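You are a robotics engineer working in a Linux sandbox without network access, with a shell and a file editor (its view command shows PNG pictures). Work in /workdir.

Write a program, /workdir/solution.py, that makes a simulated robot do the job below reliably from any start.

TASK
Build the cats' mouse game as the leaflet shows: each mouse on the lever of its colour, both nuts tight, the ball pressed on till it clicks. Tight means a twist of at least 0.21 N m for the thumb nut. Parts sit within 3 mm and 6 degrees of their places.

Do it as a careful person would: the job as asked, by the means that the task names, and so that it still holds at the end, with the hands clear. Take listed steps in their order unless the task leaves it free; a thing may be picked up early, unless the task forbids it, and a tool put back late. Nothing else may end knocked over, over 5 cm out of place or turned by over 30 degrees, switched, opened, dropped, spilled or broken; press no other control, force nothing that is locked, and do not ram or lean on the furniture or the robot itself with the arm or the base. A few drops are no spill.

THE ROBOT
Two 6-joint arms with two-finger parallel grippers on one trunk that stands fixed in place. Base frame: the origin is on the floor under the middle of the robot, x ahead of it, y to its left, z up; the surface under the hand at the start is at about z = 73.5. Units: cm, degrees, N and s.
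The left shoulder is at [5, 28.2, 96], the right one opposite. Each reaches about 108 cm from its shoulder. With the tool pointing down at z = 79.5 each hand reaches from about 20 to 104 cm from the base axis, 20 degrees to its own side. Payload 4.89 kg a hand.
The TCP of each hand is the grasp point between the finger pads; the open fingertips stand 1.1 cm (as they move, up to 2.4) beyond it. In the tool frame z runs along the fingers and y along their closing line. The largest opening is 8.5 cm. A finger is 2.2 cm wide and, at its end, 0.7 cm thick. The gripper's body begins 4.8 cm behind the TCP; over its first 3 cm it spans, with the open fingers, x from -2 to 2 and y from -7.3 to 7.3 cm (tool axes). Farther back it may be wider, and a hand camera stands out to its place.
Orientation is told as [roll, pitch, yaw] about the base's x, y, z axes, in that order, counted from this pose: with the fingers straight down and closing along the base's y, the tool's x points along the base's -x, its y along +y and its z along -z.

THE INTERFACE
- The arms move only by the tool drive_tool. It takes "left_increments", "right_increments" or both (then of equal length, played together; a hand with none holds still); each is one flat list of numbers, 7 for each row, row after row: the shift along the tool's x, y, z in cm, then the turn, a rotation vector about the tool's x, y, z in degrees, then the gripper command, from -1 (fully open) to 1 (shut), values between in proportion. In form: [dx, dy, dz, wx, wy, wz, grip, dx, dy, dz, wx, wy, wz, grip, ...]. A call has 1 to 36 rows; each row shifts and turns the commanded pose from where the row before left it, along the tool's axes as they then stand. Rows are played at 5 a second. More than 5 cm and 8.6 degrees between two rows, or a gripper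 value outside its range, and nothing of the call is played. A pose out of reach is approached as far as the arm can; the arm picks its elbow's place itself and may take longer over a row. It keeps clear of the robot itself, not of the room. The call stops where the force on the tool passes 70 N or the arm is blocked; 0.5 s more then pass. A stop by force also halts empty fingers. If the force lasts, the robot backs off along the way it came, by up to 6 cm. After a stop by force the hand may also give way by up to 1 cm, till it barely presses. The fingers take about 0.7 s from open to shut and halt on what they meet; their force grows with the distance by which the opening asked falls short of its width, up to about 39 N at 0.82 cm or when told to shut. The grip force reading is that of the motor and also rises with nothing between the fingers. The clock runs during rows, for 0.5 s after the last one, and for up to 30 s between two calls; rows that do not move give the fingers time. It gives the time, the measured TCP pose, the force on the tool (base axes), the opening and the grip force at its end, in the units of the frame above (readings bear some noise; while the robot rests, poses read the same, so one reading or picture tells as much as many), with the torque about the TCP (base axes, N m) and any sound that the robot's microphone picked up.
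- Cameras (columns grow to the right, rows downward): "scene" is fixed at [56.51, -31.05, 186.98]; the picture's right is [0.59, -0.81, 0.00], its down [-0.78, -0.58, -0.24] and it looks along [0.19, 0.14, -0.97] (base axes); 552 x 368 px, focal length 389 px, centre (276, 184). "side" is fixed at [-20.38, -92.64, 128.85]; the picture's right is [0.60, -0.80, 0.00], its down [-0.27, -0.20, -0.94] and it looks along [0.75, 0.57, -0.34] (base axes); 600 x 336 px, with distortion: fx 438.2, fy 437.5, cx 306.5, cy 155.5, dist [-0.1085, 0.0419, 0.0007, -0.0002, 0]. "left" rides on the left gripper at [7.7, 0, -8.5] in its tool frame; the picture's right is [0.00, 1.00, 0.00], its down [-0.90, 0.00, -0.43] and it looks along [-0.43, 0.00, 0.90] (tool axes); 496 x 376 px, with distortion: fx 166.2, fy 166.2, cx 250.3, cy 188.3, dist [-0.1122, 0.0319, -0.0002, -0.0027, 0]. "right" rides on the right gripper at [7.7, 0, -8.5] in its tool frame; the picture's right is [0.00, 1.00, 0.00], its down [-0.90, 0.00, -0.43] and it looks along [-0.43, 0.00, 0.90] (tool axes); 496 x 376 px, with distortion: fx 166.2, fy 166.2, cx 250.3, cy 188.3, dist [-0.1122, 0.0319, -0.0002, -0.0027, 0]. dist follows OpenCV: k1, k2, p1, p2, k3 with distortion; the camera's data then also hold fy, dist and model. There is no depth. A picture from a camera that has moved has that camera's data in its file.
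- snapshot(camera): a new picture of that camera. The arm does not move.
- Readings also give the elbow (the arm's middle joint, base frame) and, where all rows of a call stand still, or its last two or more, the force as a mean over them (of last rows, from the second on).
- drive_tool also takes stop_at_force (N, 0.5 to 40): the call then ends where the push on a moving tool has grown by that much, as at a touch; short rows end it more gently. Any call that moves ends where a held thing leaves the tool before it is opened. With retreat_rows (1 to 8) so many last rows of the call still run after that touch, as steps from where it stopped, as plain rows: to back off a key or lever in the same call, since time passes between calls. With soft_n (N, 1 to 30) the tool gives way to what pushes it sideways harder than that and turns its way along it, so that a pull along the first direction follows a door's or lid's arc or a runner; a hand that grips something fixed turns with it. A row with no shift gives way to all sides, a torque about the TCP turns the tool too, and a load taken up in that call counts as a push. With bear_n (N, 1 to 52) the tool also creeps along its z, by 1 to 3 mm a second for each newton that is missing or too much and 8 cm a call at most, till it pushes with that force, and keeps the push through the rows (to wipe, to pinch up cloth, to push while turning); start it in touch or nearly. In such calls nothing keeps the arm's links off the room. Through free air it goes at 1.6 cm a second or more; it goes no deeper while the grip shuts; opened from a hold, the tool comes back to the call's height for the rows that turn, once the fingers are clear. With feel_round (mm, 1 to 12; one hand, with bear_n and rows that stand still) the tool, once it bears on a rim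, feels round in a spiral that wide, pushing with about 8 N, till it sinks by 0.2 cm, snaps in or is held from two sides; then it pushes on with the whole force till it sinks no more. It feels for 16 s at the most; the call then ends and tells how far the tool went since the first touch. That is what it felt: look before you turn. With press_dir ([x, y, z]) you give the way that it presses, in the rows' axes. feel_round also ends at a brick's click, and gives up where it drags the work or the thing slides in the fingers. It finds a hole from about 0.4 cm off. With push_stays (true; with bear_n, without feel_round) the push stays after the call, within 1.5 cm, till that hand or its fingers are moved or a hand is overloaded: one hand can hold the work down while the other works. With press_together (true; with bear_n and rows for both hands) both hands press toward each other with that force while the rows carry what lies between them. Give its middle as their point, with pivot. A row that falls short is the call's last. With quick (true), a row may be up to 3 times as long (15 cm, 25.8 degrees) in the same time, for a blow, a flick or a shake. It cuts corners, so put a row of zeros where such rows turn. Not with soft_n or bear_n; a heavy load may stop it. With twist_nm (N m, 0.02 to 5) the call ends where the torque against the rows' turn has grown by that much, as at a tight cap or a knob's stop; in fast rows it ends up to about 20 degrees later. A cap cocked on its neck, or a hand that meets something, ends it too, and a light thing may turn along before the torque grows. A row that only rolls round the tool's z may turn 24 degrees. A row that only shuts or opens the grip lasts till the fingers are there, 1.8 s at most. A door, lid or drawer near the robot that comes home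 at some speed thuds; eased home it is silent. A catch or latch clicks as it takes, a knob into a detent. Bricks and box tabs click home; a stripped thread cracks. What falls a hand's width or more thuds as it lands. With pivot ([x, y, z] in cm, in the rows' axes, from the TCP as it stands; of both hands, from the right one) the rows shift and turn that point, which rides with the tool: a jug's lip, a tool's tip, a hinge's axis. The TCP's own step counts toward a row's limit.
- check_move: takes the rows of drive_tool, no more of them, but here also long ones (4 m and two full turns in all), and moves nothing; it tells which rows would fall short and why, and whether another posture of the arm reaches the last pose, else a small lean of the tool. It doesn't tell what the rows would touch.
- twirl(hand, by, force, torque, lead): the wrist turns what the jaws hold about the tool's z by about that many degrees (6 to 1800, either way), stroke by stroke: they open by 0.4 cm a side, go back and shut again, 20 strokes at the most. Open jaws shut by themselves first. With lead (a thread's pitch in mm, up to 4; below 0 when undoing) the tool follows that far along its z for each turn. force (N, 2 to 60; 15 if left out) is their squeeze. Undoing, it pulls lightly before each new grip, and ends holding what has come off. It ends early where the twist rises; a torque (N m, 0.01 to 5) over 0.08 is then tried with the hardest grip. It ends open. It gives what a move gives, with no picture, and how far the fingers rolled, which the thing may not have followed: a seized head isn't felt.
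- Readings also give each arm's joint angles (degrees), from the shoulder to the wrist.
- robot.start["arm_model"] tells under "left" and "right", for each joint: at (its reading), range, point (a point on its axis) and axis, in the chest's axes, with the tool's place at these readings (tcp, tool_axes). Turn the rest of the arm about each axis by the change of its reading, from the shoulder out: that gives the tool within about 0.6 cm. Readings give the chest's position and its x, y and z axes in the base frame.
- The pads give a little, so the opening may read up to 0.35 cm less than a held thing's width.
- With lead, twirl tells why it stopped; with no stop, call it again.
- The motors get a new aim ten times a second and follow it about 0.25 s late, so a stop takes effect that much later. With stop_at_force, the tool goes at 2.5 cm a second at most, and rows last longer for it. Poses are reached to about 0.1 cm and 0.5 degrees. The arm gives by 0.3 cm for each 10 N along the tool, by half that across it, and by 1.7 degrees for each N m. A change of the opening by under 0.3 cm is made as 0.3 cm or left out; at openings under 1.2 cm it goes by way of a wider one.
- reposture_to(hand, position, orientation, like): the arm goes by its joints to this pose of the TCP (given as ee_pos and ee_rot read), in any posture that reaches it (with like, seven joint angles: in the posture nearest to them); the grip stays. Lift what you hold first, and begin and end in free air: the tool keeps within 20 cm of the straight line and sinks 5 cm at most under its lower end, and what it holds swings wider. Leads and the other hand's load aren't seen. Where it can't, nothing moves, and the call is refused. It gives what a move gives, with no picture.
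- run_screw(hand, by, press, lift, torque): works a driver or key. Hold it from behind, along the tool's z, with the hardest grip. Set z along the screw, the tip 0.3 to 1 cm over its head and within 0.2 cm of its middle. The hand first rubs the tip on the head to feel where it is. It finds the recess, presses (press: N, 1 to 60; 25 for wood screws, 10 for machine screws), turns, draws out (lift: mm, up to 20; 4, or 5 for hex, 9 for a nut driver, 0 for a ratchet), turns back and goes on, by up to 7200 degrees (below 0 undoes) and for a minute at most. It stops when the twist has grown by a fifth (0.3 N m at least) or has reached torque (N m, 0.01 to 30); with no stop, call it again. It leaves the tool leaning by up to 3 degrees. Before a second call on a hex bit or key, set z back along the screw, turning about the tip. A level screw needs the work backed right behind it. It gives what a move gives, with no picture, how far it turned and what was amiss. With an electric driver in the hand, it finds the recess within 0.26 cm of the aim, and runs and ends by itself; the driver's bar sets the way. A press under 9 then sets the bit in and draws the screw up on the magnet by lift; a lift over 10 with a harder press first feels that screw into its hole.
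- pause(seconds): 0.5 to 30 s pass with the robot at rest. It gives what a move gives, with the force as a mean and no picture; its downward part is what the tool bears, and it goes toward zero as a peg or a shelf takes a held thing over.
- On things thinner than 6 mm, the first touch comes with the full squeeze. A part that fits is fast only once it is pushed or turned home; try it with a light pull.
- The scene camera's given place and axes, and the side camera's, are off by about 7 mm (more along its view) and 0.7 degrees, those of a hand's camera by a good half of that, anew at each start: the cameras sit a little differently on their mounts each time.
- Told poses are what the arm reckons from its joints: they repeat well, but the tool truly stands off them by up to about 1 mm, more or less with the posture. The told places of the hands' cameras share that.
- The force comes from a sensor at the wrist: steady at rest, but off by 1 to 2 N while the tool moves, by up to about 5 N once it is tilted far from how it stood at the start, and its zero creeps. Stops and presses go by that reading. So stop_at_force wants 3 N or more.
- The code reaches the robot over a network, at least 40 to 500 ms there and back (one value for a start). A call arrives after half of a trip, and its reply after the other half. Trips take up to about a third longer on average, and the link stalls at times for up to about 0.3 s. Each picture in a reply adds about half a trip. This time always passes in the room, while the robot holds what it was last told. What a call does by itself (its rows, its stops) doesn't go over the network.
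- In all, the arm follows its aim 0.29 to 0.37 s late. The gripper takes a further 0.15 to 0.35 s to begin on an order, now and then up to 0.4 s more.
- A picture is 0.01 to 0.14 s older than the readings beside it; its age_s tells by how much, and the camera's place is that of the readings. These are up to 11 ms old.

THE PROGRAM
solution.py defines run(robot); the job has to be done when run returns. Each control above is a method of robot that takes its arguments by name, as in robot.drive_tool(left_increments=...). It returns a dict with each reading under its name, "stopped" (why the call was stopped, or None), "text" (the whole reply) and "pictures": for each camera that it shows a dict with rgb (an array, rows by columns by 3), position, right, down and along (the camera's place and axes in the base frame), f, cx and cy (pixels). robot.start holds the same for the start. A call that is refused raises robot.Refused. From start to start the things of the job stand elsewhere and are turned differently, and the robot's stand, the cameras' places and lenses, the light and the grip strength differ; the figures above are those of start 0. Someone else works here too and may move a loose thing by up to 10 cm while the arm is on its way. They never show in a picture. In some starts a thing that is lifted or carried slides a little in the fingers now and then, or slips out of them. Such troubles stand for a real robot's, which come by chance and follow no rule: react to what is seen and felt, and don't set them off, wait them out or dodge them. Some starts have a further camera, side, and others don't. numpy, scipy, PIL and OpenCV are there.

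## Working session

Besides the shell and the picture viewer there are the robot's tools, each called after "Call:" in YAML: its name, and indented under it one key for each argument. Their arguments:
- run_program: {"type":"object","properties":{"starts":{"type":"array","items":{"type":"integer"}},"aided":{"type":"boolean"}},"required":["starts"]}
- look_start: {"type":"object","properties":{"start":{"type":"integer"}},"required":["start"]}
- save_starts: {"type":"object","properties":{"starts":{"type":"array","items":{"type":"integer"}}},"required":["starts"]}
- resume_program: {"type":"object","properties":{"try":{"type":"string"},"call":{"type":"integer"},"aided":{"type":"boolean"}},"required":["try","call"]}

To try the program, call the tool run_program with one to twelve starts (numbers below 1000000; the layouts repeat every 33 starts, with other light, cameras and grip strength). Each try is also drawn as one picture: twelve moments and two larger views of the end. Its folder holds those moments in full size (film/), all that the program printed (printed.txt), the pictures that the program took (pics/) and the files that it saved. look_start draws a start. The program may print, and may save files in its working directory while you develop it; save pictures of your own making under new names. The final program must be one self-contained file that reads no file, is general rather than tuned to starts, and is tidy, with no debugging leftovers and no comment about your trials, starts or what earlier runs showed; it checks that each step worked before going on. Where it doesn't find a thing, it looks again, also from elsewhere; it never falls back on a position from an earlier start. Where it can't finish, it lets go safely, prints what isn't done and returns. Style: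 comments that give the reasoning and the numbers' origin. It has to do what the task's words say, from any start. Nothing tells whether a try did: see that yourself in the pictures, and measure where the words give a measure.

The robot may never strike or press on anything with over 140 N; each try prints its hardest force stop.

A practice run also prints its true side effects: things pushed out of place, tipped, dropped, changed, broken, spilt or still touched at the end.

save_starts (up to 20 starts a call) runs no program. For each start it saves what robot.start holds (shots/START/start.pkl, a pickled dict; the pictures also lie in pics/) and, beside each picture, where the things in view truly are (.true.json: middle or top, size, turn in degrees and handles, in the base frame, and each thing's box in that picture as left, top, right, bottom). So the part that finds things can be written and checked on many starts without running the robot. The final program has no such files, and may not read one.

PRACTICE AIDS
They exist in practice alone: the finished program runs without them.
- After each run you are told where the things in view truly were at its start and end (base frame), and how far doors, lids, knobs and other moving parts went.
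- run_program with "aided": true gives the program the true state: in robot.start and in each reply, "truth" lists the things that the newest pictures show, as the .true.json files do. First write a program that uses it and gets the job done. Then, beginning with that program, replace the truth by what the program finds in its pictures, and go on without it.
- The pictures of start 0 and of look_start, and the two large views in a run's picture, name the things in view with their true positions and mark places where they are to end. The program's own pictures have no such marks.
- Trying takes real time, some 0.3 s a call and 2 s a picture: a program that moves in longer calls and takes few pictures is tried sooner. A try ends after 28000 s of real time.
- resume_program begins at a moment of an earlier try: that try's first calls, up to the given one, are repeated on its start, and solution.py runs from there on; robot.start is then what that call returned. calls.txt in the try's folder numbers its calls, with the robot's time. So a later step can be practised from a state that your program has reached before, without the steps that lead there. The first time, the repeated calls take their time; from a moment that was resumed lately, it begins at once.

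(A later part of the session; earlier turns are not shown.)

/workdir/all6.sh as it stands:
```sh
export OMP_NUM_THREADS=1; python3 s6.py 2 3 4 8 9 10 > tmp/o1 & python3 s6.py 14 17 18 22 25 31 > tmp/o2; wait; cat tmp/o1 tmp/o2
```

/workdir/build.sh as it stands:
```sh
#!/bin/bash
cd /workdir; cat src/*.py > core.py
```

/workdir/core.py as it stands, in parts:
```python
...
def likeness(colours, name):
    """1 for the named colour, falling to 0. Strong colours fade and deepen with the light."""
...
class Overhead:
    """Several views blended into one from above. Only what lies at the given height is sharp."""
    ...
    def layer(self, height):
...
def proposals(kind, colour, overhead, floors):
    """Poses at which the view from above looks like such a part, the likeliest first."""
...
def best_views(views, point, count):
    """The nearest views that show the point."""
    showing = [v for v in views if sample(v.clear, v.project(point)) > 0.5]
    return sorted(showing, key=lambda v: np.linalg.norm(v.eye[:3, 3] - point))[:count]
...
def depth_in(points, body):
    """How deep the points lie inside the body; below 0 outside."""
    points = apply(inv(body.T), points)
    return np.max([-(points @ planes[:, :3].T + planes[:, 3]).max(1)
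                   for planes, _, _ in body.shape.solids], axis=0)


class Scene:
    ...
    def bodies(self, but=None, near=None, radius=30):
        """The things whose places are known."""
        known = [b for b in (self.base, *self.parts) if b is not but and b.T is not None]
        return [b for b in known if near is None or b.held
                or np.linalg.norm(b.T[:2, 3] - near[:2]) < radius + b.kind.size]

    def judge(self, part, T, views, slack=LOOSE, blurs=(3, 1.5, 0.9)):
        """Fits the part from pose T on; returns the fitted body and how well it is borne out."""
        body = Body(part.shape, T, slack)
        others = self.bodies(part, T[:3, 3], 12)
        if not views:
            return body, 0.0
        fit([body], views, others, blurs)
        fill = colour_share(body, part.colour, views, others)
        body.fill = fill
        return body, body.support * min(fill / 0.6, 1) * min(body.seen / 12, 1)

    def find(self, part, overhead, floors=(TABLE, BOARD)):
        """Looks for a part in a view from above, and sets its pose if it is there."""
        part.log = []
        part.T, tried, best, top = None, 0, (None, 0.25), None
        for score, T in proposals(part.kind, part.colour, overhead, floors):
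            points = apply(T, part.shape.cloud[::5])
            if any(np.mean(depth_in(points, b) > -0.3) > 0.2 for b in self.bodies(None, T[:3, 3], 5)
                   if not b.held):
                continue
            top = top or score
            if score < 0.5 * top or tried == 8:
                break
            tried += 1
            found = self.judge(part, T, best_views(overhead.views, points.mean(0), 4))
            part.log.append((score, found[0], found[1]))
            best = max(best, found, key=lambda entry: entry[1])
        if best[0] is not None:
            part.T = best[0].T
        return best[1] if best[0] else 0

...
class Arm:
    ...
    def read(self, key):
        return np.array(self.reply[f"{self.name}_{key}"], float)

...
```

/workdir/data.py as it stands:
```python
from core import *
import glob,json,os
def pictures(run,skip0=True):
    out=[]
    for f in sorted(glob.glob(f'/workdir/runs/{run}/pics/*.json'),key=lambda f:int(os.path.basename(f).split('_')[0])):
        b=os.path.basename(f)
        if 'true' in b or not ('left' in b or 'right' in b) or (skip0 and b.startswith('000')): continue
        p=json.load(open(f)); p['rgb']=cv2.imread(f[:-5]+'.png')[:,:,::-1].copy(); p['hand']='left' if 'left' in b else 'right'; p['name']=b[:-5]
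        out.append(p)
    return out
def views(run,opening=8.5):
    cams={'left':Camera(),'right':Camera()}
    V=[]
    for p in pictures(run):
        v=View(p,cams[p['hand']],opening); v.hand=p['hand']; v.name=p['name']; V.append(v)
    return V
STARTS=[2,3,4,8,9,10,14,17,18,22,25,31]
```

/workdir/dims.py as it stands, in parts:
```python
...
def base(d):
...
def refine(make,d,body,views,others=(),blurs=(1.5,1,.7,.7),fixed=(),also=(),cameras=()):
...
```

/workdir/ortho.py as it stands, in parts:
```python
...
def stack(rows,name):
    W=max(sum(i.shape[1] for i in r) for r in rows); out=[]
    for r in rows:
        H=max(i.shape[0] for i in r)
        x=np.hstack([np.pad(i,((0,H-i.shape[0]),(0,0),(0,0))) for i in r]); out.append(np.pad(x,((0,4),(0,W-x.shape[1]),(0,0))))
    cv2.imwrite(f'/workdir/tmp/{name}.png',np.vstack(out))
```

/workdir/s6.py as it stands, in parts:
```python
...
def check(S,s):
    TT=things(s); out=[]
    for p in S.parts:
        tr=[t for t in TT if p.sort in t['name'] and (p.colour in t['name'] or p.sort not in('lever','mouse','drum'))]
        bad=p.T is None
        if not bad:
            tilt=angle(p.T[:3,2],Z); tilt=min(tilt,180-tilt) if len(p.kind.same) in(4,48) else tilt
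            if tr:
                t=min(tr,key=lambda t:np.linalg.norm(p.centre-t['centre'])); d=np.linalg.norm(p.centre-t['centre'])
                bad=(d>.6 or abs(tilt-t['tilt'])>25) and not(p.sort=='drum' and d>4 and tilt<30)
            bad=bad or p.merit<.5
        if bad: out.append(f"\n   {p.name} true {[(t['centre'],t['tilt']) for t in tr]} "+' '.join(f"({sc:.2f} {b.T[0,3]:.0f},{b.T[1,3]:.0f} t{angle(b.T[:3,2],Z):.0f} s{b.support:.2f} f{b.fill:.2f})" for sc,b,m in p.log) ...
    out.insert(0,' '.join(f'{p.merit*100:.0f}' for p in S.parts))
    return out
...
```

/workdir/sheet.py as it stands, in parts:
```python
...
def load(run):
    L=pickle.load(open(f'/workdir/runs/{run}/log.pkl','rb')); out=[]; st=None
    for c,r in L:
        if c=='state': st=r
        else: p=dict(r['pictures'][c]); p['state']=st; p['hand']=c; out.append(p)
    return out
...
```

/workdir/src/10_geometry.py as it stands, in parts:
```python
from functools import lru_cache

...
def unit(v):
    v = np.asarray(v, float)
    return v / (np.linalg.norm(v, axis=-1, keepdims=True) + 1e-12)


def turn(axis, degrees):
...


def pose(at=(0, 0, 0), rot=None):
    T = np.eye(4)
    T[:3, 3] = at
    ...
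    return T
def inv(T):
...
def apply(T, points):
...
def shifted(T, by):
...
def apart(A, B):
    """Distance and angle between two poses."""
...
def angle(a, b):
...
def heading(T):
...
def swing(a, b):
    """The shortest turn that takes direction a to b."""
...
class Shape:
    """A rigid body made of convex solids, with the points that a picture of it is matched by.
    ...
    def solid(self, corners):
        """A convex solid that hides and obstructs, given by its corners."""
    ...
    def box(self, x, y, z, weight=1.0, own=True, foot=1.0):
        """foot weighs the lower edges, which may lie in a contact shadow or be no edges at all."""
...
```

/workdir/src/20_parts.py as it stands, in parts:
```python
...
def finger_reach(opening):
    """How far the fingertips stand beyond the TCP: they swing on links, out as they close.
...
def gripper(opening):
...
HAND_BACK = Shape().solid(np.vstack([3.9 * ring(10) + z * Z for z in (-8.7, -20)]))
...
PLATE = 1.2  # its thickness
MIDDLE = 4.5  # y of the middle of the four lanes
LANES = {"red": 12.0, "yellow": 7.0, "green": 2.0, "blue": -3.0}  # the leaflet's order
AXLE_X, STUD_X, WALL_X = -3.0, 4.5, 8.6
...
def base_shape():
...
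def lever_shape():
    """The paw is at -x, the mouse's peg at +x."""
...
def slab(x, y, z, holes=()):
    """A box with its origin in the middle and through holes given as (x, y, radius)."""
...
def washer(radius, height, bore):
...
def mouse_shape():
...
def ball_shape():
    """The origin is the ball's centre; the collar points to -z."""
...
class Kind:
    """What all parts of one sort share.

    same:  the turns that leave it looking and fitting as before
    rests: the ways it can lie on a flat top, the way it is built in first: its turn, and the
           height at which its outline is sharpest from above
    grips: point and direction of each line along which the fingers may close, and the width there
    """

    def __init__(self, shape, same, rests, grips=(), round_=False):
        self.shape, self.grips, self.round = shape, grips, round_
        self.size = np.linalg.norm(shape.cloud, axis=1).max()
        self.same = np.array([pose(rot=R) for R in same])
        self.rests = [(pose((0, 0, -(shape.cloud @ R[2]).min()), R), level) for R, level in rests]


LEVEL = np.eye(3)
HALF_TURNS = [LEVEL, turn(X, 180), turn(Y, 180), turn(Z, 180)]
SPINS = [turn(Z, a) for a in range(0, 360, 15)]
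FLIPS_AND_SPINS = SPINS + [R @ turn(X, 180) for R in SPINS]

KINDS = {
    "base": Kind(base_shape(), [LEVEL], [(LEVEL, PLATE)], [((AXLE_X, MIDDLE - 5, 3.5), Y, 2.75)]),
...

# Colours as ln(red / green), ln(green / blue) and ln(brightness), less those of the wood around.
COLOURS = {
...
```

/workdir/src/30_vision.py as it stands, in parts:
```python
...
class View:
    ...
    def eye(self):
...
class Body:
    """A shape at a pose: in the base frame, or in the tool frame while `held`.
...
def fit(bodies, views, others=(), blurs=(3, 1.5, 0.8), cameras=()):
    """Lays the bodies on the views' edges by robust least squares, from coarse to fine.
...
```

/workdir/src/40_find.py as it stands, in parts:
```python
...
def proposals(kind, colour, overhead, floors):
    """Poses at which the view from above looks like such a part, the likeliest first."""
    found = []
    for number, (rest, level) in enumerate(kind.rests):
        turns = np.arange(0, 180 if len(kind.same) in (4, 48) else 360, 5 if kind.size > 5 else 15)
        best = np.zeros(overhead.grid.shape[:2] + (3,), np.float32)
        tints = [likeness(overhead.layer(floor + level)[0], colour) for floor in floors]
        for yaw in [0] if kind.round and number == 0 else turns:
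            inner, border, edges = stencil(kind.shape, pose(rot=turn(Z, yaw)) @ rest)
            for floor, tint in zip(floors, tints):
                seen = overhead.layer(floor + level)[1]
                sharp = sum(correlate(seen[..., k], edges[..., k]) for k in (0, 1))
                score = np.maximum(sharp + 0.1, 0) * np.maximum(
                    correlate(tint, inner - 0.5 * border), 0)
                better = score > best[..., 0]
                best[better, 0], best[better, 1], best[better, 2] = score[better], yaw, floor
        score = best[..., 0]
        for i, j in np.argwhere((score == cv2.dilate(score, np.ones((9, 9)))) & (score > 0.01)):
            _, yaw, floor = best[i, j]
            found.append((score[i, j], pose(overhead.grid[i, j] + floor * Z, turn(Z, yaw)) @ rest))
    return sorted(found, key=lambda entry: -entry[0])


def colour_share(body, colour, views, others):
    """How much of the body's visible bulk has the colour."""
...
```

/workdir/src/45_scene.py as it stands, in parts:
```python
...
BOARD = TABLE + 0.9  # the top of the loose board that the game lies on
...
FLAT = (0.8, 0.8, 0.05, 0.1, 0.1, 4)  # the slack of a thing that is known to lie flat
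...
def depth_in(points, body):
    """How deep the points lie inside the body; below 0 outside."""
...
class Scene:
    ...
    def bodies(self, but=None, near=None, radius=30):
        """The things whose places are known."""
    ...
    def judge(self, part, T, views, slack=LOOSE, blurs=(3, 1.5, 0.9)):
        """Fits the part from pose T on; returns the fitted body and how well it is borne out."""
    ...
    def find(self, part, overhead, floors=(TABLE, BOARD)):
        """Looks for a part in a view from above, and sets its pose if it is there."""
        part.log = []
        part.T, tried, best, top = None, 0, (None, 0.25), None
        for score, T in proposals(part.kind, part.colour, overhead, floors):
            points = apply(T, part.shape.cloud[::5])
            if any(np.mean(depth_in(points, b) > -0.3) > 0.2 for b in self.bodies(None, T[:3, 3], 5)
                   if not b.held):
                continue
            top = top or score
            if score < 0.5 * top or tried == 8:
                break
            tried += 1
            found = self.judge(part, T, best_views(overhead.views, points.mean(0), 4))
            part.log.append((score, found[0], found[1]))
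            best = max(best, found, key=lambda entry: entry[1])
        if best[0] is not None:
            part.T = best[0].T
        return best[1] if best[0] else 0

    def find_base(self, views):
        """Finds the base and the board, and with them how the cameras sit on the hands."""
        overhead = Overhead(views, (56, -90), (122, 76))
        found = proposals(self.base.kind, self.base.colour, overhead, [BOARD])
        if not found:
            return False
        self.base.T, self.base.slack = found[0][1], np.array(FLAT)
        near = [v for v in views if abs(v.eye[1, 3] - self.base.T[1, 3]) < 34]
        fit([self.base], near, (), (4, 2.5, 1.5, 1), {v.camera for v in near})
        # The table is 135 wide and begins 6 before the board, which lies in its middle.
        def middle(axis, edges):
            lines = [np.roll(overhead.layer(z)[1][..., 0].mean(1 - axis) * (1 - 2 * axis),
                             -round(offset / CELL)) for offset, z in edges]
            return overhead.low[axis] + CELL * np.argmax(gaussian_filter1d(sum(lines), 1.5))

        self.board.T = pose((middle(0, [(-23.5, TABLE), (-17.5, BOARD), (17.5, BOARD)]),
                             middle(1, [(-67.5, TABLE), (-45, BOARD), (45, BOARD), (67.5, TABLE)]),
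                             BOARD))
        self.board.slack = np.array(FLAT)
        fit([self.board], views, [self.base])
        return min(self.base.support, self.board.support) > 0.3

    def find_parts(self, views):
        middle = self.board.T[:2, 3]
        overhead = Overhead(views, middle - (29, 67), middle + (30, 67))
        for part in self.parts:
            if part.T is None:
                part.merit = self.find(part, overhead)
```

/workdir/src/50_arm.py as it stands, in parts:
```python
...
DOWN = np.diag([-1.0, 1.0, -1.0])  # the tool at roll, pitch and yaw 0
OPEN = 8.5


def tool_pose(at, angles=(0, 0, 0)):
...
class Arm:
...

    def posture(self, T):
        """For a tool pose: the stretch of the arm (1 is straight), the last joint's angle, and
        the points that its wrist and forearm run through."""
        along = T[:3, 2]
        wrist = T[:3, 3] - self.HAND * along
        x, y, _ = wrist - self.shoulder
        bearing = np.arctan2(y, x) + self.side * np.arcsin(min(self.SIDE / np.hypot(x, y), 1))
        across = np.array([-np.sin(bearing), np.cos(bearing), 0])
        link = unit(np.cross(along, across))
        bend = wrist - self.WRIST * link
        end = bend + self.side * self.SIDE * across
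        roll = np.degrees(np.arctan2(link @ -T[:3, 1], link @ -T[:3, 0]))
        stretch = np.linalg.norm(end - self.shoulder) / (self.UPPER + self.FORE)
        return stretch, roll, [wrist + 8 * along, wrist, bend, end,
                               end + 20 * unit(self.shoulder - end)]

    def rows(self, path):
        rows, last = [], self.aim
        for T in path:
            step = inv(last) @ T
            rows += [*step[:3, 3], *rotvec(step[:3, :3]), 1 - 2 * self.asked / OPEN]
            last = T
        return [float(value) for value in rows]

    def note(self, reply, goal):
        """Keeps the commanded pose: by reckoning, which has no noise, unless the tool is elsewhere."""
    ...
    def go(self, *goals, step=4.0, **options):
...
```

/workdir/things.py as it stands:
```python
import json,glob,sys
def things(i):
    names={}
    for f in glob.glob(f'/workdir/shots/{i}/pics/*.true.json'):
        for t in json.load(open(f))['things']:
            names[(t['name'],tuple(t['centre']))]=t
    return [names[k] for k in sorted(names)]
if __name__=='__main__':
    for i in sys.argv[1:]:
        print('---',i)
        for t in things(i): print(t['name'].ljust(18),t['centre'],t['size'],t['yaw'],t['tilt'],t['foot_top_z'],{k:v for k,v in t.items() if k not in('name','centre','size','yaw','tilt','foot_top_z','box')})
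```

```bash
cd /workdir && python3 - <<'EOF'
s=open('src/45_scene.py').read()
a=s.index("        found = proposals(self.base.kind"); b=s.index("        # The table is 135 wide")
s=s[:a]+'''        fits = [self.judge(self.base, T, best_views(views, T[:3, 3], 3), FLAT)[0]
                for _, T in proposals(self.base.kind, self.base.colour, overhead, [BOARD])[:6]]
        if not fits:
            return False
        self.base.T = max(fits, key=lambda body: body.support * min(body.seen / 300, 1)).T
        self.calibrate(views)

'''+s[b:]
s=s.replace('''    def find_parts(self''','''    def calibrate(self, views):
        """Fits how the cameras sit on the hands: only then do views from all sides agree."""
        near = [v for v in views if abs(v.eye[1, 3] - self.base.T[1, 3]) < 34]
        self.base.T[2, 3], self.base.slack = BOARD, np.array((1, 1, 0.01, 0.1, 0.1, 4))
        fit([self.base], near, (), (4, 2.5, 1.5, 1), dict.fromkeys(v.camera for v in near))

    def at_back(self, points):
        """Whether points lie behind the board, where the leaflet and the basket stand."""
        x, y, _ = np.moveaxis(apply(inv(self.board.T), points), -1, 0)
        return (x > 19.5) & (y > -33)

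    def find_parts(self''')
s=s.replace('''            if any(np.mean(depth_in(points, b) > -0.3) > 0.2 for b in self.bodies(None, T[:3, 3], 5)
                   if not b.held):''','''            if self.at_back(T[:3, 3]) or any(np.mean(depth_in(points, b) > -0.3) > 0.2 for b in
                                             self.bodies(None, T[:3, 3], 5) if not b.held):''')
open('src/45_scene.py','w').write(s)
EOF
./build.sh; export OMP_NUM_THREADS=1; python3 s6.py 25 > tmp/o1 & python3 s6.py 31 > tmp/o2; wait; cat tmp/o1 tmp/o2
cat > s7.py <<'EOF'
from data import *
import dims,pickle
def board(d): return Shape().box((d['x0'],d['x1']),(-d['y'],d['y']),(d['z0'],d['z1']),foot=.3)
for s in (3,8,14,25):
    V=views(f'008_start{s}'); Ts,e0,e1=pickle.load(open(f'tmp/scene{s}.pkl','rb')); V[0].camera.error=e0; V[-1].camera.error=e1
    S=Scene()
    for b,T in zip((S.board,S.base,*S.parts),Ts): b.T=T
    d=dict(x0=-22.3,x1=12.5,y=45,z0=-.9,z1=0); B=Body(board(d),S.base.T.copy(),(.001,.1,.001,.01,.01,.1))
    dims.refine(board,d,B,V,S.bodies(),(2,1.5,1,1))
    d=dict(x0=-28.3,x1=60,y=67.5,z0=-4,z1=-.9); B=Body(board(d),S.base.T.copy(),(.001,.1,.001,.01,.01,.1))
    dims.refine(board,d,B,V,S.bodies(),(2,1.5,1,1),fixed=('x1','z0','z1'))
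EOF
python3 s7.py
```

```text
25 True 4+28s [88.71 -3.08 74.41] [-4.7  -0.03 -0.22] 0.76 94 81 94 81 83 82 82 90 86 83 77 95 94 69 82 54 69 92 61 88
31 True 4+28s [93.45  6.26 74.4 ] [-4.36 -4.43 -0.76] 0.63 89 81 94 69 75 69 61 92 89 77 74 93 57 86 86 58 67 64 71 88 
   brown keeper true [([93.0, 41.5, 75.0], 0)] (0.54 93,41 t2 s0.81 f0.65) 
   white wall true [([93.0, -37.5, 77.1], 0)] (0.66 93,-37 t0 s0.94 f0.73) (0.42 93,-40 t77 s0.51 f0.62) 
   red lever true [([96.0, 33.8, 75.7], 0)] (0.57 96,33 t2 s0.69 f0.65) (0.35 99,33 t3 s0.45 f0.57) 
   yellow lever true [([96.0, 26.3, 75.7], 0)] (0.53 96,26 t3 s0.75 f0.67) 
   green lever true [([96.0, -22.3, 75.7], 0)] (0.55 96,-22 t5 s0.69 f0.60) 
   blue lever true [([96.0, -29.8, 75.7], 0)] (0.51 96,-30 t5 s0.64 f0.58) 
   teal drum true [([73.3, -22.9, 76.4], 0)] (0.77 71,36 t15 s0.89 f0.80) (0.71 73,-23 t1 s0.92 f0.78) (0.49 70,36 t95 s0.45 f0.81) (0.44 73,-23 t89 s0.43 f0.81) 
   beige drum true [([76.0, 28.0, 76.4], 0)] (0.46 76,28 t5 s0.74 f0.64) (0.26 76,28 t92 s0.48 f0.67) 
   white block true [([69.0, 11.2, 76.7], 10), ([79.4, 19.8, 77.1], 0)] (0.57 80,20 t84 s0.57 f0.86) (0.54 80,20 t9 s0.54 f0.87) (0.37 80,19 t13 s0.43 f0.77) (0.28 81,20 t90 s0.42 f0.58) 
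   yellow mouse true [([69.4, 24.9, 75.7], 0)] (0.43 70,25 t2 s0.84 f0.46) 
   green mouse true [([81.2, -31.7, 76.6], 0)] (0.49 81,-31 t3 s0.84 f0.50) (0.29 82,-33 t95 s0.56 f0.35) (0.28 83,-33 t101 s0.49 f0.36) (0.27 80,-32 t84 s0.50 f0.39) (0.26 80,-29 t89 s0.53 f0.34) 
   blue mouse true [([88.5, 46.5, 76.6], 0)] (0.46 89,46 t4 s0.88 f0.63) (0.45 91,46 t109 s0.58 f0.50) (0.44 87,46 t103 s0.63 f0.54)
x0=-22.26 x1=12.54 y=45.01 z0=-0.12? z1=-0.13 | rms 0.35 sup 0.9 [ 88.76 -13.11  74.46] -0.03 0.1
x0=-28.19 y=67.81 | rms 0.3 sup 0.9 [ 88.76 -12.94  74.47] 0.0 0.1
x0=-22.26 x1=12.58 y=45.01 z0=-0.13? z1=-0.13 | rms 0.31 sup 0.94 [ 88.66 -18.07  74.43] -0.04 0.1
x0=-28.18 y=67.77 | rms 0.34 sup 0.89 [ 88.66 -17.8   74.43] -0.01 0.2
x0=-22.24 x1=12.51 y=45.02 z0=-0.15? z1=-0.16 | rms 0.32 sup 0.92 [93.73 -8.07 74.43] -0.07 0.1
x0=-28.24 y=67.78 | rms 0.33 sup 0.87 [93.73 -7.95 74.43] -0.05 0.2
x0=-22.25 x1=12.55 y=45.03 z0=-0.13? z1=-0.16 | rms 0.33 sup 0.92 [88.71 -3.1  74.41] 0.06 0.1
x0=-28.20 y=67.76 | rms 0.37 sup 0.87 [88.71 -3.09 74.41] 0.06 0.1
```

```bash
cd /workdir && cat > s8.py <<'EOF'
from data import *
from things import things
np.set_printoptions(precision=1,suppress=True,linewidth=200)
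for s in (31,25,17,4):
    V=views(f'008_start{s}'); S=Scene(); O=Overhead(V,(56,-90),(122,76))
    print(s,[t['centre'] for t in things(s) if 'base' in t['name']])
    for sc,T in proposals(S.base.kind,'beech',O,[BOARD])[:8]:
        b,m=S.judge(S.base,T,best_views(V,T[:3,3],3),FLAT); print(f'  {sc:.2f}',T[:2,3],round(heading(T)),'->',b.T[:2,3],round(heading(b.T)),f'{b.support:.2f} {b.seen:.0f} {b.fill:.2f}')
    if s==31:
        c,e=O.layer(75.6); cv2.imwrite('tmp/a.png',cv2.resize(np.vstack([likeness(c,'beech')[::-1,::-1],np.linalg.norm(e,axis=2)[::-1,::-1]])*255,None,fx=1.5,fy=1.5))
EOF
python3 s8.py
```

```text
31 [[93.7, 2.0, 83.8]]
  0.40 [82.8 57.8] 90 -> [82.4 57.6] 89 0.19 3437 0.65
  0.33 [93.   1.8] -180 -> [93.2  1.8] 180 0.37 3870 0.64
  0.31 [90.2 57.8] 90 -> [90.4 57.7] 90 0.18 2651 0.68
  0.30 [88.  57.8] 90 -> [88.  57.7] 90 0.16 3009 0.70
  0.25 [93.  6.] -180 -> [93.2  6.2] -180 0.40 3905 0.60
  0.25 [93.5 -2.5] -175 -> [93.6 -2.5] -176 0.32 4096 0.60
  0.25 [93. -1.] -180 -> [93.1 -1.3] -180 0.35 3961 0.60
  0.23 [ 83. -53.] 90 -> [ 83.  -53.1] 90 0.21 3789 0.63
25 [[88.7, -3.0, 83.8]]
  0.31 [77.8 53.5] 90 -> [78.  53.5] 90 0.19 3891 0.62
  0.29 [89.  -3.8] 0 -> [88.5 -3.5] 0 0.63 3784 0.60
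  0.26 [80.5 53.5] 90 -> [80.6 53.6] 90 0.15 3739 0.63
  0.26 [83.2 53.5] 90 -> [83.3 53.6] 90 0.15 3579 0.64
  0.26 [89.  53.8] -90 -> [88.8 53.5] -89 0.14 3777 0.57
  0.25 [88.8  1. ] 0 -> [88.3  1.3] -1 0.42 3814 0.56
  0.25 [86.5 53.5] 90 -> [86.6 53.6] 90 0.16 3306 0.62
  0.25 [88.5 -7.2] -175 -> [88.7 -7.1] -175 0.30 4560 0.55
17 [[93.7, -18.0, 83.8]]
  0.38 [ 93.5 -18.5] 0 -> [ 93.5 -18.2] 0 0.78 3347 0.59
  0.27 [94.2 38.8] -90 -> [93.9 38.8] -90 0.15 2417 0.61
  0.27 [83. 39.] 90 -> [82.5 39.1] 91 0.18 3657 0.58
  0.26 [ 98.5 -18.8] 175 -> [ 98.7 -18.7] 176 0.44 3429 0.51
  0.26 [ 93.5 -14. ] -180 -> [ 93.3 -13.8] 180 0.36 4104 0.59
  0.24 [ 90.  -18.5] -180 -> [ 89.8 -18.4] 180 0.41 4093 0.49
  0.23 [79.8 39.2] 90 -> [79.7 39.2] 90 0.21 3910 0.55
  0.23 [ 93.5 -22.8] -175 -> [ 93.5 -22.6] -175 0.37 3913 0.51
4 [[88.7, 2.0, 83.8]]
  0.37 [88.8  1.8] 0 -> [88.8  1.7] 0 0.71 3732 0.66
  0.33 [78.2 58.2] 90 -> [78.5 58.2] 90 0.22 3836 0.63
  0.30 [88.8 -1.8] 0 -> [88.9 -1.6] 0 0.41 3769 0.62
  0.27 [89.   6.5] -180 -> [88.6  6.3] -180 0.31 4427 0.66
  0.27 [86.  58.2] 90 -> [86.1 58.1] 90 0.22 3168 0.65
  0.26 [80.8 58.2] 90 -> [80.7 58.1] 90 0.22 3659 0.63
  0.26 [82.5 58.2] 90 -> [82.6 58.1] 89 0.22 3458 0.64
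  0.25 [85.5  1.8] -180 -> [85.4  1.7] 180 0.32 4775 0.55[ WARN:0@3.010] global loadsave.cpp:1063 imwrite_ Unsupported depth image for selected encoder is fallbacked to CV_8U.
```

View /workdir/tmp/a.png

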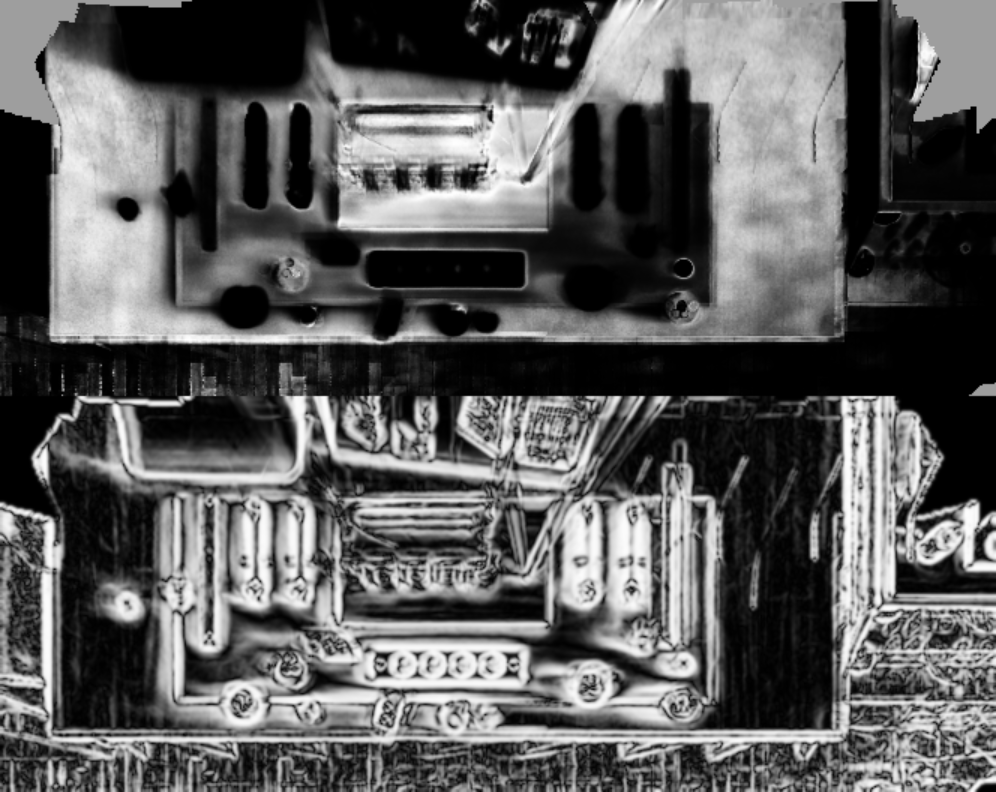

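```bash
cd /workdir && python3 - <<'EOF'
s=open('src/40_find.py').read()
s=s.replace('''            found.append((score[i, j], pose(overhead.grid[i, j] + floor * Z, turn(Z, yaw)) @ rest))
''','''            # The outlines of a lever and of the base hardly tell one end from the other.
            for flip in (0, 180) if kind.size > 5 and len(kind.same) == 1 else (0,):
                found.append((score[i, j],
                              pose(overhead.grid[i, j] + floor * Z, turn(Z, yaw + flip)) @ rest))
''')
open('src/40_find.py','w').write(s)
EOF
cat > src/45_scene.py <<'EOF'
# ----------------------------------------------------------------------------------------------
# The scene: what is where.
# ----------------------------------------------------------------------------------------------

TABLE = 73.5  # as the task gives it
BOARD = TABLE + 0.9  # the top of the loose board that the game lies on
# The board's edge is rounded, so it shows a little under the top. The table's front edge and its
# half width are told from the board's middle.
BOARD_SIZE = (17.4, 45.0)
BOARD_SHAPE = Shape().box((-17.4, 17.4), (-45, 45), (-0.9, -0.13), foot=0)
TABLE_FRONT, TABLE_SIDE = -23.35, 67.8

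FLAT = (0.8, 0.8, 0.03, 0.1, 0.1, 4)  # the slack of a thing that is known to lie flat
LOOSE = (0.8, 0.8, 0.6, 8, 8, 8)  # and of one that may lean


class Part(Body):
    def __init__(self, sort, colour):
        super().__init__(KINDS[sort].shape, None)
        self.sort, self.kind, self.colour = sort, KINDS[sort], colour
        self.name = f"{colour} {sort}"
        self.on_base = None  # its pose on the base, once it is built in

    @property
    def centre(self):
        return apply(self.T, self.kind.middle)

    @property
    def lean(self):
        """The angle between its own upright and the room's."""
        return min(angle((self.T @ S)[:3, 2], Z) for S in self.kind.same[[0, 1 % len(self.kind.same), -1]])


def depth_in(points, body):
    """How deep the points lie inside the body; below 0 outside."""
    points = apply(inv(body.T), points)
    return np.max([-(points @ planes[:, :3].T + planes[:, 3]).max(1)
                   for planes, _, _ in body.shape.solids], axis=0)


class Scene:
    def __init__(self):
        self.board, self.base = Body(BOARD_SHAPE, None, FLAT), Part("base", "beech")
        # Big and plain ones come first: what they explain is not mistaken for a smaller part.
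        self.parts = [Part(*entry) for entry in [
            ("lid", "cheese"), ("keeper", "brown"), ("wall", "white"),
            *(("lever", colour) for colour in LANES), *[("drum", "teal")] * 2,
            *[("drum", "beige")] * 2, *[("block", "white")] * 2, ("ball", "pink"),
            *[("nut", "brass")] * 2, *(("mouse", colour) for colour in LANES)]]

    def bodies(self, but=None, near=None, radius=30):
        """The things whose places are known."""
        known = [b for b in (self.base, *self.parts) if b is not but and b.T is not None]
        return [b for b in known if near is None or b.held
                or np.linalg.norm(b.T[:2, 3] - near[:2]) < radius + b.kind.size]

    def move_base(self, T):
        self.base.T = T
        for part in self.parts:
            if part.on_base is not None:
                part.T = T @ part.on_base

    def floor(self, points):
        """The height of the board or the table under the points; 0 beside the table."""
        x, y, _ = np.moveaxis(apply(inv(self.board.T), points), -1, 0)
        return np.select([(abs(x) < BOARD_SIZE[0]) & (abs(y) < BOARD_SIZE[1]),
                          (x > TABLE_FRONT) & (abs(y) < TABLE_SIDE)], [BOARD, TABLE], 0)

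    def at_back(self, points):
        """Whether points lie behind the board, where the leaflet and the basket stand."""
        x, y, _ = np.moveaxis(apply(inv(self.board.T), points), -1, 0)
        return (x > BOARD_SIZE[0] + 2) & (y > -33)

    def judge(self, part, T, views, slack=LOOSE, blurs=(3, 1.5, 0.9)):
        """Fits the part from pose T on; returns the fitted body and how well it is borne out."""
        body = Body(part.shape, T, slack)
        others = self.bodies(part, T[:3, 3], 12)
        if not views:
            return body, 0.0
        fit([body], views, others, blurs)
        body.fill = colour_share(body, part.colour, views, others)
        return body, body.support * min(body.fill / 0.5, 1) * min(body.seen / 12, 1)

    def find(self, part, overhead, least=0.3):
        """Looks for a part in a view from above, and sets its pose if it is there."""
        guesses = [] if part.T is None else [part.T]
        scores = []
        for score, T in proposals(part.kind, part.colour, overhead, (TABLE, BOARD)):
            points = apply(T, part.shape.cloud[::5])
            if self.at_back(T[:3, 3]) or any(np.mean(depth_in(points, b) > -0.3) > 0.2
                                             for b in self.bodies(part, T[:3, 3], 5) if not b.held):
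                continue
            if len(scores) == 8 or score < 0.5 * max(scores, default=0):
                break
            scores.append(score)
            guesses.append(T)
        fits = [self.judge(part, T, best_views(overhead.views, apply(T, part.kind.middle), 4))
                for T in guesses]
        body, part.merit = max(fits, key=lambda entry: entry[1], default=(None, 0))
        part.log = [(0, *f) for f in fits]
        part.T = body.T if part.merit > least else None
        return part.T is not None

    def settle(self, part, views):
        """If the part rests flat on the board or the table, that fixes its height and tilt."""
        floor = self.floor(apply(part.T, part.shape.cloud)).max()
        for rest, _ in part.kind.rests:
            up = (part.T @ part.kind.same)[:, :3, :3] @ rest[2, :3]
            if part.kind.round:  # it may have rolled
                axis = part.T[:3, 2] * (np.sign(part.T[2, 2]) if len(part.kind.same) == 48 else 1)
                across = unit(Z - axis * axis[2])
                up = [axis * rest[2, 2] + across * np.sqrt(max(1 - rest[2, 2] ** 2, 0))]
            R = swing(max(up, key=lambda v: v[2]), Z) @ part.T[:3, :3]
            T = pose(part.centre - R @ part.kind.middle, R)
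            T[2, 3] = floor - (part.shape.cloud @ R[2]).min()
            gaps = (apply(T, part.shape.cloud) - apply(part.T, part.shape.cloud))[:, 2]
            if np.abs(gaps).max() < 0.45 and apart(T, part.T)[1] < 6:
                flat, merit = self.judge(part, T, views, FLAT, (1.5, 0.9))
                if merit > 0.9 * part.merit:
                    part.T = flat.T
                    return True
        return False

    def find_base(self, views):
        """Finds the board and the base, and with them how the cameras sit on the hands."""
        overhead = Overhead(views, (56, -90), (122, 76))

        def middle(axis, edges):
            """Where the long straight edges across this axis match their known spacing."""
            lines = [np.roll(overhead.layer(z)[1][..., 0].mean(1 - axis) * (1 - 2 * axis),
                             -round(offset / CELL)) for offset, z in edges]
            return overhead.low[axis] + CELL * np.argmax(gaussian_filter1d(sum(lines), 1.5))

        x, y = BOARD_SIZE
        self.board.T = pose((
            middle(0, [(TABLE_FRONT, TABLE), (-x, BOARD), (x, BOARD)]),
            middle(1, [(-TABLE_SIDE, TABLE), (-y, BOARD), (y, BOARD), (TABLE_SIDE, TABLE)]), BOARD))
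        guesses = [T for _, T in proposals(self.base.kind, self.base.colour, overhead, [BOARD])
                   if self.floor(T[:3, 3]) == BOARD]
        fits = [self.judge(self.base, T, best_views(views, T[:3, 3], 3), FLAT)[0]
                for T in guesses[:8]]
        if not fits:
            return False
        self.base.T = max(fits, key=lambda body: body.support * min(body.seen / 300, 1)).T
        self.calibrate(views)
        fit([self.board], views, [self.base])
        return min(self.base.support, self.board.support) > 0.5

    def calibrate(self, views):
        """Fits how the cameras sit on the hands: only then do views from all sides agree."""
        near = [v for v in views if abs(v.eye[1, 3] - self.base.T[1, 3]) < 34]
        self.base.T = pose((*self.base.T[:2, 3], BOARD), turn(Z, heading(self.base.T)))
        self.base.slack = np.array((1, 1, 0.003, 0.02, 0.02, 4))
        fit([self.base], near, (), (4, 2.5, 1.5, 1), dict.fromkeys(v.camera for v in near))

    def find_parts(self, views):
        middle = self.board.T[:2, 3]
        overhead = Overhead(views, middle - (29, TABLE_SIDE), middle + (30, TABLE_SIDE))
        for part in self.parts:
            if part.T is None and self.find(part, overhead):
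                self.settle(part, best_views(views, part.centre, 4))
EOF
python3 - <<'EOF'
s=open('/workdir/src/20_parts.py').read()
s=s.replace('''        self.size = np.linalg''','''        self.middle = (shape.cloud.min(0) + shape.cloud.max(0)) / 2
        self.size = np.linalg''')
open('/workdir/src/20_parts.py','w').write(s)
s=open('/workdir/src/50_arm.py').read()
a=s.index("    def posture"); b=s.index("    def rows")
s=s[:a]+'''    def posture(self, T):
        """For tool poses: the stretch of the arm (1 is straight), the last joint's angle, and
        the points that its wrist and forearm run through."""
        along = T[..., :3, 2]
        wrist = T[..., :3, 3] - self.HAND * along
        x, y, _ = np.moveaxis(wrist - self.shoulder, -1, 0)
        bearing = np.arctan2(y, x) + self.side * np.arcsin(np.minimum(self.SIDE / np.hypot(x, y), 1))
        across = np.stack([-np.sin(bearing), np.cos(bearing), 0 * bearing], -1)
        link = unit(np.cross(along, across))
        bend = wrist - self.WRIST * link
        end = bend + self.side * self.SIDE * across
        roll = np.degrees(np.arctan2(-np.sum(link * T[..., :3, 1], -1),
                                     -np.sum(link * T[..., :3, 0], -1)))
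        stretch = np.linalg.norm(end - self.shoulder, axis=-1) / (self.UPPER + self.FORE)
        return stretch, roll, [wrist, bend, (bend + end) / 2, end,
                               *(end + k * unit(self.shoulder - end) for k in (8, 16, 24))]

    def within_reach(self, T):
        """T, drawn in toward the shoulder if it is too far out."""
        for _ in range(3):
            excess = max(self.posture(T)[0] - STRETCH, 0) * (self.UPPER + self.FORE)
            T = shifted(T, excess * unit((self.shoulder - T[:3, 3]) * (1, 1, 0)))
        return T

'''+s[b:]
s=s.replace("OPEN = 8.5\n","OPEN = 8.5\nSTRETCH = 0.992  # the elbow is still bent by 15 degrees\n")
open('/workdir/src/50_arm.py','w').write(s)
EOF
cat > src/60_plan.py <<'EOF'
# ----------------------------------------------------------------------------------------------
# Planning: which hand takes a part how, so that it can also put it where it is to go.
# ----------------------------------------------------------------------------------------------


def surface(corners, step):
    """Points about a step apart all over a convex solid."""
    points = [corners]
    for a, b, c in corners[ConvexHull(corners).simplices]:
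        n = int(max(np.linalg.norm(v) for v in (a - b, b - c, c - a)) / step * 1.5) + 1
        points.append([(i * a + j * b + (n - i - j) * c) / n
                       for i in range(n + 1) for j in range(n + 1 - i)])
    points = np.vstack(points)
    kept = np.unique(np.round(points / step), axis=0, return_index=True)[1]
    return np.r_[corners, points[kept]]


@lru_cache(maxsize=None)
def hand_points(opening):
    """Points on the fingers, and on the rest of the hand."""
    solids = gripper(opening).corners + HAND_BACK.corners
    return (np.vstack([surface(c, 0.35) for c in solids[:2]]),
            np.vstack([surface(c, 1.0) for c in solids[2:]]))


class Ground:
    """The height of everything, seen from above. A hand that is clear of it can go straight up."""

    CELL, LOW, HIGH = 0.2, np.array((36, -96)), np.array((128, 88))

    def __init__(self, scene, but=None, extra=()):
        self.grid = np.moveaxis(np.mgrid[self.LOW[0]:self.HIGH[0]:self.CELL,
                                         self.LOW[1]:self.HIGH[1]:self.CELL, 0:1], 0, -1)[:, :, 0]
        # The leaflet, the tallest thing at the back, is 27 high.
        self.top = np.where(scene.at_back(self.grid), TABLE + 28, scene.floor(self.grid))
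        self.top, self.widened = self.top.astype(np.float32), {}
        for body in (*scene.bodies(but), *extra):
            if not body.held:
                self.add(body)

    def cells(self, points):
        cells = np.round((points[..., :2] - self.LOW) / self.CELL).astype(int)
        return tuple(np.moveaxis(np.clip(cells, 0, np.array(self.top.shape) - 1), -1, 0))

    def add(self, body):
        for (planes, _, _), corners in zip(body.shape.solids, body.shape.corners):
            i, j = self.cells(apply(body.T, corners))
            window = np.s_[i.min():i.max() + 1, j.min():j.max() + 1]
            normals = planes[:, :3] @ body.T[:3, :3].T
            room = 0.05 - planes[:, 3] - (self.grid[window] - body.T[:3, 3]) @ normals.T
            limit = room / (normals[:, 2] + 1e-9)
            rising = normals[:, 2] + 1e-9 > 0
            top, bottom = limit[..., rising].min(-1), limit[..., ~rising].max(-1)
            self.top[window] = np.maximum(self.top[window], np.where(top > bottom, top - 0.05, 0))

    def highest(self, points, within):
        if within not in self.widened:
            size = 2 * round(abs(within) / self.CELL) + 1
            form = cv2.getStructuringElement(cv2.MORPH_ELLIPSE if size < 12 else cv2.MORPH_RECT,
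                                             (size, size))
            self.widened[within] = (cv2.dilate if within > 0 else cv2.erode)(self.top, form)
        return self.widened[within][self.cells(points)]

    def gap(self, points, within):
        """How far the points can sink before they meet what lies within that distance of them."""
        return np.min(points[:, 2] - self.highest(points, within))

    def room(self, arm, tool, opening, wary=0.0):
        """How far the hand can sink, keeping 0.1 cm under the fingers and 0.6 under the rest."""
        fingers, rest = hand_points(round(opening, 1))
        return min(self.gap(apply(tool, fingers), 0.2 + wary) - 0.1,
                   self.gap(apply(tool, rest), 0.8 + wary) - 0.6,
                   self.gap(np.array(arm.posture(tool)[2]), 5) - 5.5)


@lru_cache(maxsize=None)
def grips_of(kind):
    """Tool poses in the part's frame, with the widths there and a cost for a shallow hold."""
    tools, widths, costs = [], [], []
    for point, closing, width in kind.grips:
        for side in (closing, -closing):
            for tilt in range(-120, 121, 5):
                along = turn(side, tilt) @ -Z
                R = np.array([np.cross(side, along), side, along]).T
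                for depth in kind.depths:
                    tools.append(pose(point - (finger_reach(width) - depth) * along, R))
                    widths.append(width)
                    costs.append(0.8 * (max(kind.depths) - depth) / np.ptp(kind.depths))
    return np.array(tools), np.array(widths), np.array(costs)


class Holds:
    """The ways in which the hands can hold a part at one of some poses, and rise from there."""

    def __init__(self, arms, kind, poses, ground, rise, steepest=56):
        self.arms, self.ground, self.checked = arms, ground, {}
        self.grips, self.widths, _ = grips_of(kind)
        self.poses = np.reshape(np.array(poses)[:, None] @ kind.same, (-1, 4, 4))
        self.tools = self.poses[:, None] @ self.grips
        tilt = np.degrees(np.arccos(np.clip(-self.tools[..., 2, 2], -1, 1)))
        yaw = np.degrees(np.arctan2(-self.tools[..., 0, 1], self.tools[..., 1, 1]))
        # Fingers close level, or nearly so, or the lower one would have to get under the part.
        usable = (tilt <= steepest) & (abs(self.tools[..., 2, 1]) < 0.26) & (abs(yaw) < 170)
        tools = self.tools[usable]
        raised = tools + pose(rise * Z) - np.eye(4)
        self.costs = np.full((len(arms), *usable.shape), np.inf)
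        for costs, arm in zip(self.costs, arms):
            stretch, roll, _ = arm.posture(tools)
            stretch = np.maximum(stretch, arm.posture(raised)[0])
            cost = (tilt[usable] / 40 + (roll / 150) ** 2 + 25 * np.maximum(stretch - 0.965, 0)
                    + 6 * abs(tools[:, 2, 1]))
            costs[usable] = np.where((stretch < STRETCH) & (abs(roll) < 160), cost, np.inf)
        self.bounds = self.costs.min(1)

    def best(self, a, g):
        """For arm a and grip g: the cost, the part's pose and the opening to come or go with."""
        if (a, g) not in self.checked:
            best, arm, width = (np.inf, None, None), self.arms[a], self.widths[g]
            for k in np.argsort(self.costs[a, :, g]):
                cost, tool = self.costs[a, k, g], self.tools[k, g]
                if cost >= best[0]:
                    break
                if self.ground.room(arm, tool, width) < 0:
                    continue
                for spare, wary, penalty in (1.6, 0.4, 0), (1.2, 0, 0.4), (0.6, 0, 1.0):
                    if (cost + penalty < best[0]
                            and self.ground.room(arm, tool, width + spare, wary) >= 0):
                        best = cost + penalty, self.poses[k], width + spare
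            self.checked[a, g] = best
        return self.checked[a, g]


Move = namedtuple("Move", "cost arm grip width start wide goal release")


def plan_move(kind, take, put):
    """The cheapest move from one Holds to another, or None."""
    shallow = grips_of(kind)[2]
    bounds, best = take.bounds + put.bounds + shallow, None
    for a, g in zip(*np.unravel_index(np.argsort(bounds, axis=None), bounds.shape)):
        if bounds[a, g] >= (best.cost if best else np.inf):
            break
        end = put.best(a, g)
        if end[0] < np.inf:
            start = take.best(a, g)
            cost = start[0] + end[0] + shallow[g]
            if cost < (best.cost if best else np.inf):
                best = Move(cost, take.arms[a], take.grips[g], take.widths[g], *start[1:], *end[1:])
    return best


def free_spots(scene, ground, part):
    """Lists of poses, one for each spot where the part can stand with some room around it."""
    rest, cloud = part.kind.rests[0][0], part.shape.cloud[::3]
    middle = scene.board.T[:3, 3]
    spots = middle + np.mgrid[-20:18:2.0, -64:65:2.0, 0:1].reshape(3, -1).T
    spots[:, 2] = scene.floor(spots)
    yaws = [0] if len(part.kind.same) >= 24 else range(0, 360 if len(part.kind.same) == 1 else 180, 15)
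    poses = np.array([[pose(spot, turn(Z, yaw)) @ rest for yaw in yaws] for spot in spots[:1]])[0]
    free = []
    for T in poses:
        points = apply(shifted(T, -spots[0]), cloud) + spots[:, None]
        free.append((ground.highest(points, 2.0).max(1) < spots[:, 2] + 0.1)
                    & (ground.highest(points, -1.0).min(1) > spots[:, 2] - 0.1)
                    & (ground.highest(points, -3.0).min(1) > TABLE - 0.1))
    return [[shifted(T, spot - spots[0]) for T in poses[ok]]
            for spot, ok in zip(spots, np.transpose(free)) if ok.any()]
EOF
python3 - <<'EOF'
s=open('/workdir/src/20_parts.py').read()
s=s.replace('''    def __init__(self, shape, same, rests, grips=(), round_=False):
        self.shape, self.grips, self.round = shape, grips, round_
''','''    def __init__(self, shape, same, rests, grips, depths, round_=False):
        self.shape, self.grips, self.depths, self.round = shape, grips, depths, round_
''')
s=s.replace('''and the width there
    """''','''and the width there
    depths: how far past that line the fingertips may go
    """''')
a=s.index("KINDS = {"); b=s.index("# Colours as ln")
s=s[:a]+'''THIN = (-0.2, 0, 0.15, 0.3, 0.4)  # a flat part leaves the fingertips little room over the table

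KINDS = {
    "base": Kind(base_shape(), [LEVEL], [(LEVEL, PLATE)], [((AXLE_X, MIDDLE - 5, 3.5), Y, 2.75)],
                 (0.5, 1.0)),
    "lever": Kind(lever_shape(), [LEVEL], [(LEVEL, 1.1)], [((2.2, 0, 0.52), Y, 2.0)], THIN),
    "keeper": Kind(slab(2.36, 24.94, 1.16, [(0, y, 0.45) for y in (-11.3, 11.3)]), HALF_TURNS,
                   [(LEVEL, 1.2)], [((0, 0, 0), X, 2.4)], THIN),
    "mouse": Kind(mouse_shape(), [LEVEL], [(LEVEL, 2.2), (turn(Y, 92), 1.5)],
                  [((0, 0, 1.5), R[1], 2.7) for R in SPINS[:12]], (0.3, 0.6, 1.0), round_=True),
    "block": Kind(slab(5.54, 2.38, 5.44, [(0, 0, 0.43), (-1.8, 0, 0.33), (1.8, 0, 0.33)]),
                  HALF_TURNS, [(LEVEL, 5.5), (turn(X, 90), 2.4), (turn(Y, 90), 5.6)],
                  [((0, 0, 0), X, 5.6), ((0, 0, 0), Y, 2.4)], (-0.6, -0.3, 0, 0.3)),
    "wall": Kind(slab(1.52, 24.88, 5.45), HALF_TURNS, [(LEVEL, 5.5), (turn(Y, 90), 1.6)],
                 [((0, 0, 1.5), X, 1.6)], (0, 0.5, 1.0)),
    "lid": Kind(slab(5.58, 25.58, 1.16, [(0, y, 1.81) for y in (-7.5, -2.5, 2.5, 7.5)]
                     + [(0, y, 0.42) for y in (-11.3, 11.3)]), HALF_TURNS,
                [(LEVEL, 1.2)], [((0, 0, 0), X, 5.6)], THIN),
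    "nut": Kind(washer(1.36, 1.3, 0.38), FLIPS_AND_SPINS, [(LEVEL, 1.3)], [((0, 0, 0), Y, 2.8)],
                THIN, round_=True),
    "drum": Kind(washer(2.55, 3.93, 0.84), FLIPS_AND_SPINS, [(LEVEL, 4.0), (turn(Y, 90), 3.0)],
                 [((0, 0, 0), Y, 5.2)], (0.4, 0.8, 1.2), round_=True),
    # Lying, the ball leans on its collar's rim: 2.84 cos 75 + 1.32 sin 75 is its radius.
    "ball": Kind(ball_shape(), SPINS, [(LEVEL, 3.0), (turn(Y, 75), 2.2)], [((0, 0, 0), Y, 4.0)],
                 (0.8, 1.1, 1.4), round_=True),
}

'''+s[b:]
open('/workdir/src/20_parts.py','w').write(s)
s=open('/workdir/src/10_geometry.py').read()
s=s.replace("from functools import lru_cache","from collections import namedtuple\nfrom functools import lru_cache")
open('/workdir/src/10_geometry.py','w').write(s)
s=open('/workdir/s6.py').read()
s=s.replace("f'{p.merit*100:.0f}'","f'{p.merit*100:.0f}/{p.lean:.0f}' if p.T is not None else '-'").replace("p.merit<.5","p.merit<.45")
open('/workdir/s6.py','w').write(s)
EOF
./build.sh; bash all6.sh
```

```text
2 True 4+28s [93.65 -3.11 74.4 ] [-4.79 -0.02 -0.04] 0.77 92/0 75/18 90/0 69/0 77/0 77/0 76/0 86/0 84/18 90/0 86/12 95/0 86/0 97/75 92/0 69/11 87/4 76/0 83/0 94/0
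3 True 4+28s [ 88.77 -13.12  74.4 ] [-4.83  0.    0.02] 0.81 94/0 86/0 92/0 70/9 83/0 81/0 77/0 90/12 88/0 84/0 63/10 95/11 90/0 71/1 91/0 89/0 67/0 62/0 84/0 89/0
4 True 4+27s [88.78  1.88 74.4 ] [-4.8  -0.06 -0.01] 0.81 96/0 82/0 94/0 80/0 85/0 82/0 79/0 89/0 81/12 88/0 84/14 90/0 84/90 95/0 93/0 89/0 88/0 85/0 83/0 88/0
8 True 4+29s [ 88.65 -18.08  74.4 ] [-4.81  0.01  0.03] 0.87 93/0 77/0 94/0 77/0 85/0 76/0 79/0 90/12 85/0 82/0 75/17 94/0 92/0 91/75 93/6 90/0 91/0 88/0 80/1 93/0
9 True 4+29s [88.82 -3.08 74.4 ] [-4.82 -0.03 -0.  ] 0.78 94/0 82/10 92/0 68/5 79/0 79/0 76/0 88/0 85/14 86/0 83/0 93/0 78/90 85/75 92/0 75/5 76/92 79/0 64/0 87/7
10 True 5+29s [ 88.75 -18.08  74.4 ] [-4.81  0.01  0.02] 0.80 96/0 80/0 96/0 77/0 84/0 80/0 81/0 91/0 87/0 89/0 85/0 90/0 80/90 95/75 94/0 88/0 75/0 80/0 91/0 93/0
14 True 4+27s [93.72 -8.04 74.4 ] [-4.81 -0.04 -0.01] 0.81 96/0 73/13 93/0 79/0 85/0 80/0 79/0 92/12 88/0 88/0 83/0 95/0 92/10 89/11 95/0 91/0 82/0 81/0 91/92 93/0
17 True 4+27s [ 93.71 -18.09  74.4 ] [-4.81  0.05  0.01] 0.83 94/0 83/0 92/0 76/7 79/0 77/0 64/0 84/0 83/12 80/0 57/10 88/0 88/0 62/75 84/0 70/7 60/0 56/4 61/0 84/0
18 True 4+27s [ 88.67 -13.06  74.4 ] [-4.81 -0.    0.02] 0.82 92/0 72/5 82/0 82/0 80/0 79/0 74/0 89/0 88/0 87/0 83/11 94/0 88/0 89/75 87/10 82/0 66/0 88/74 74/2 88/92
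22 True 4+29s [ 88.72 -18.16  74.4 ] [-4.83  0.01  0.03] 0.83 95/0 89/5 96/0 78/0 86/0 82/0 79/0 92/13 89/0 88/0 81/0 91/0 88/0 90/75 93/0 77/7 85/92 85/0 87/0 88/92
25 True 5+28s [88.71 -3.08 74.4 ] [-4.81 -0.04 -0.01] 0.79 95/0 81/6 94/0 81/0 82/0 82/0 82/0 90/18 86/14 88/10 82/0 95/0 94/10 80/3 92/0 66/10 82/0 92/92 73/0 88/0
31 True 5+29s [93.74  1.93 74.4 ] [-4.88 -0.09 -0.01] 0.75 93/0 82/0 94/0 75/0 81/0 81/0 78/0 92/0 91/16 86/0 85/18 96/10 91/0 90/75 89/8 73/0 80/0 82/0 86/0 91/0
```

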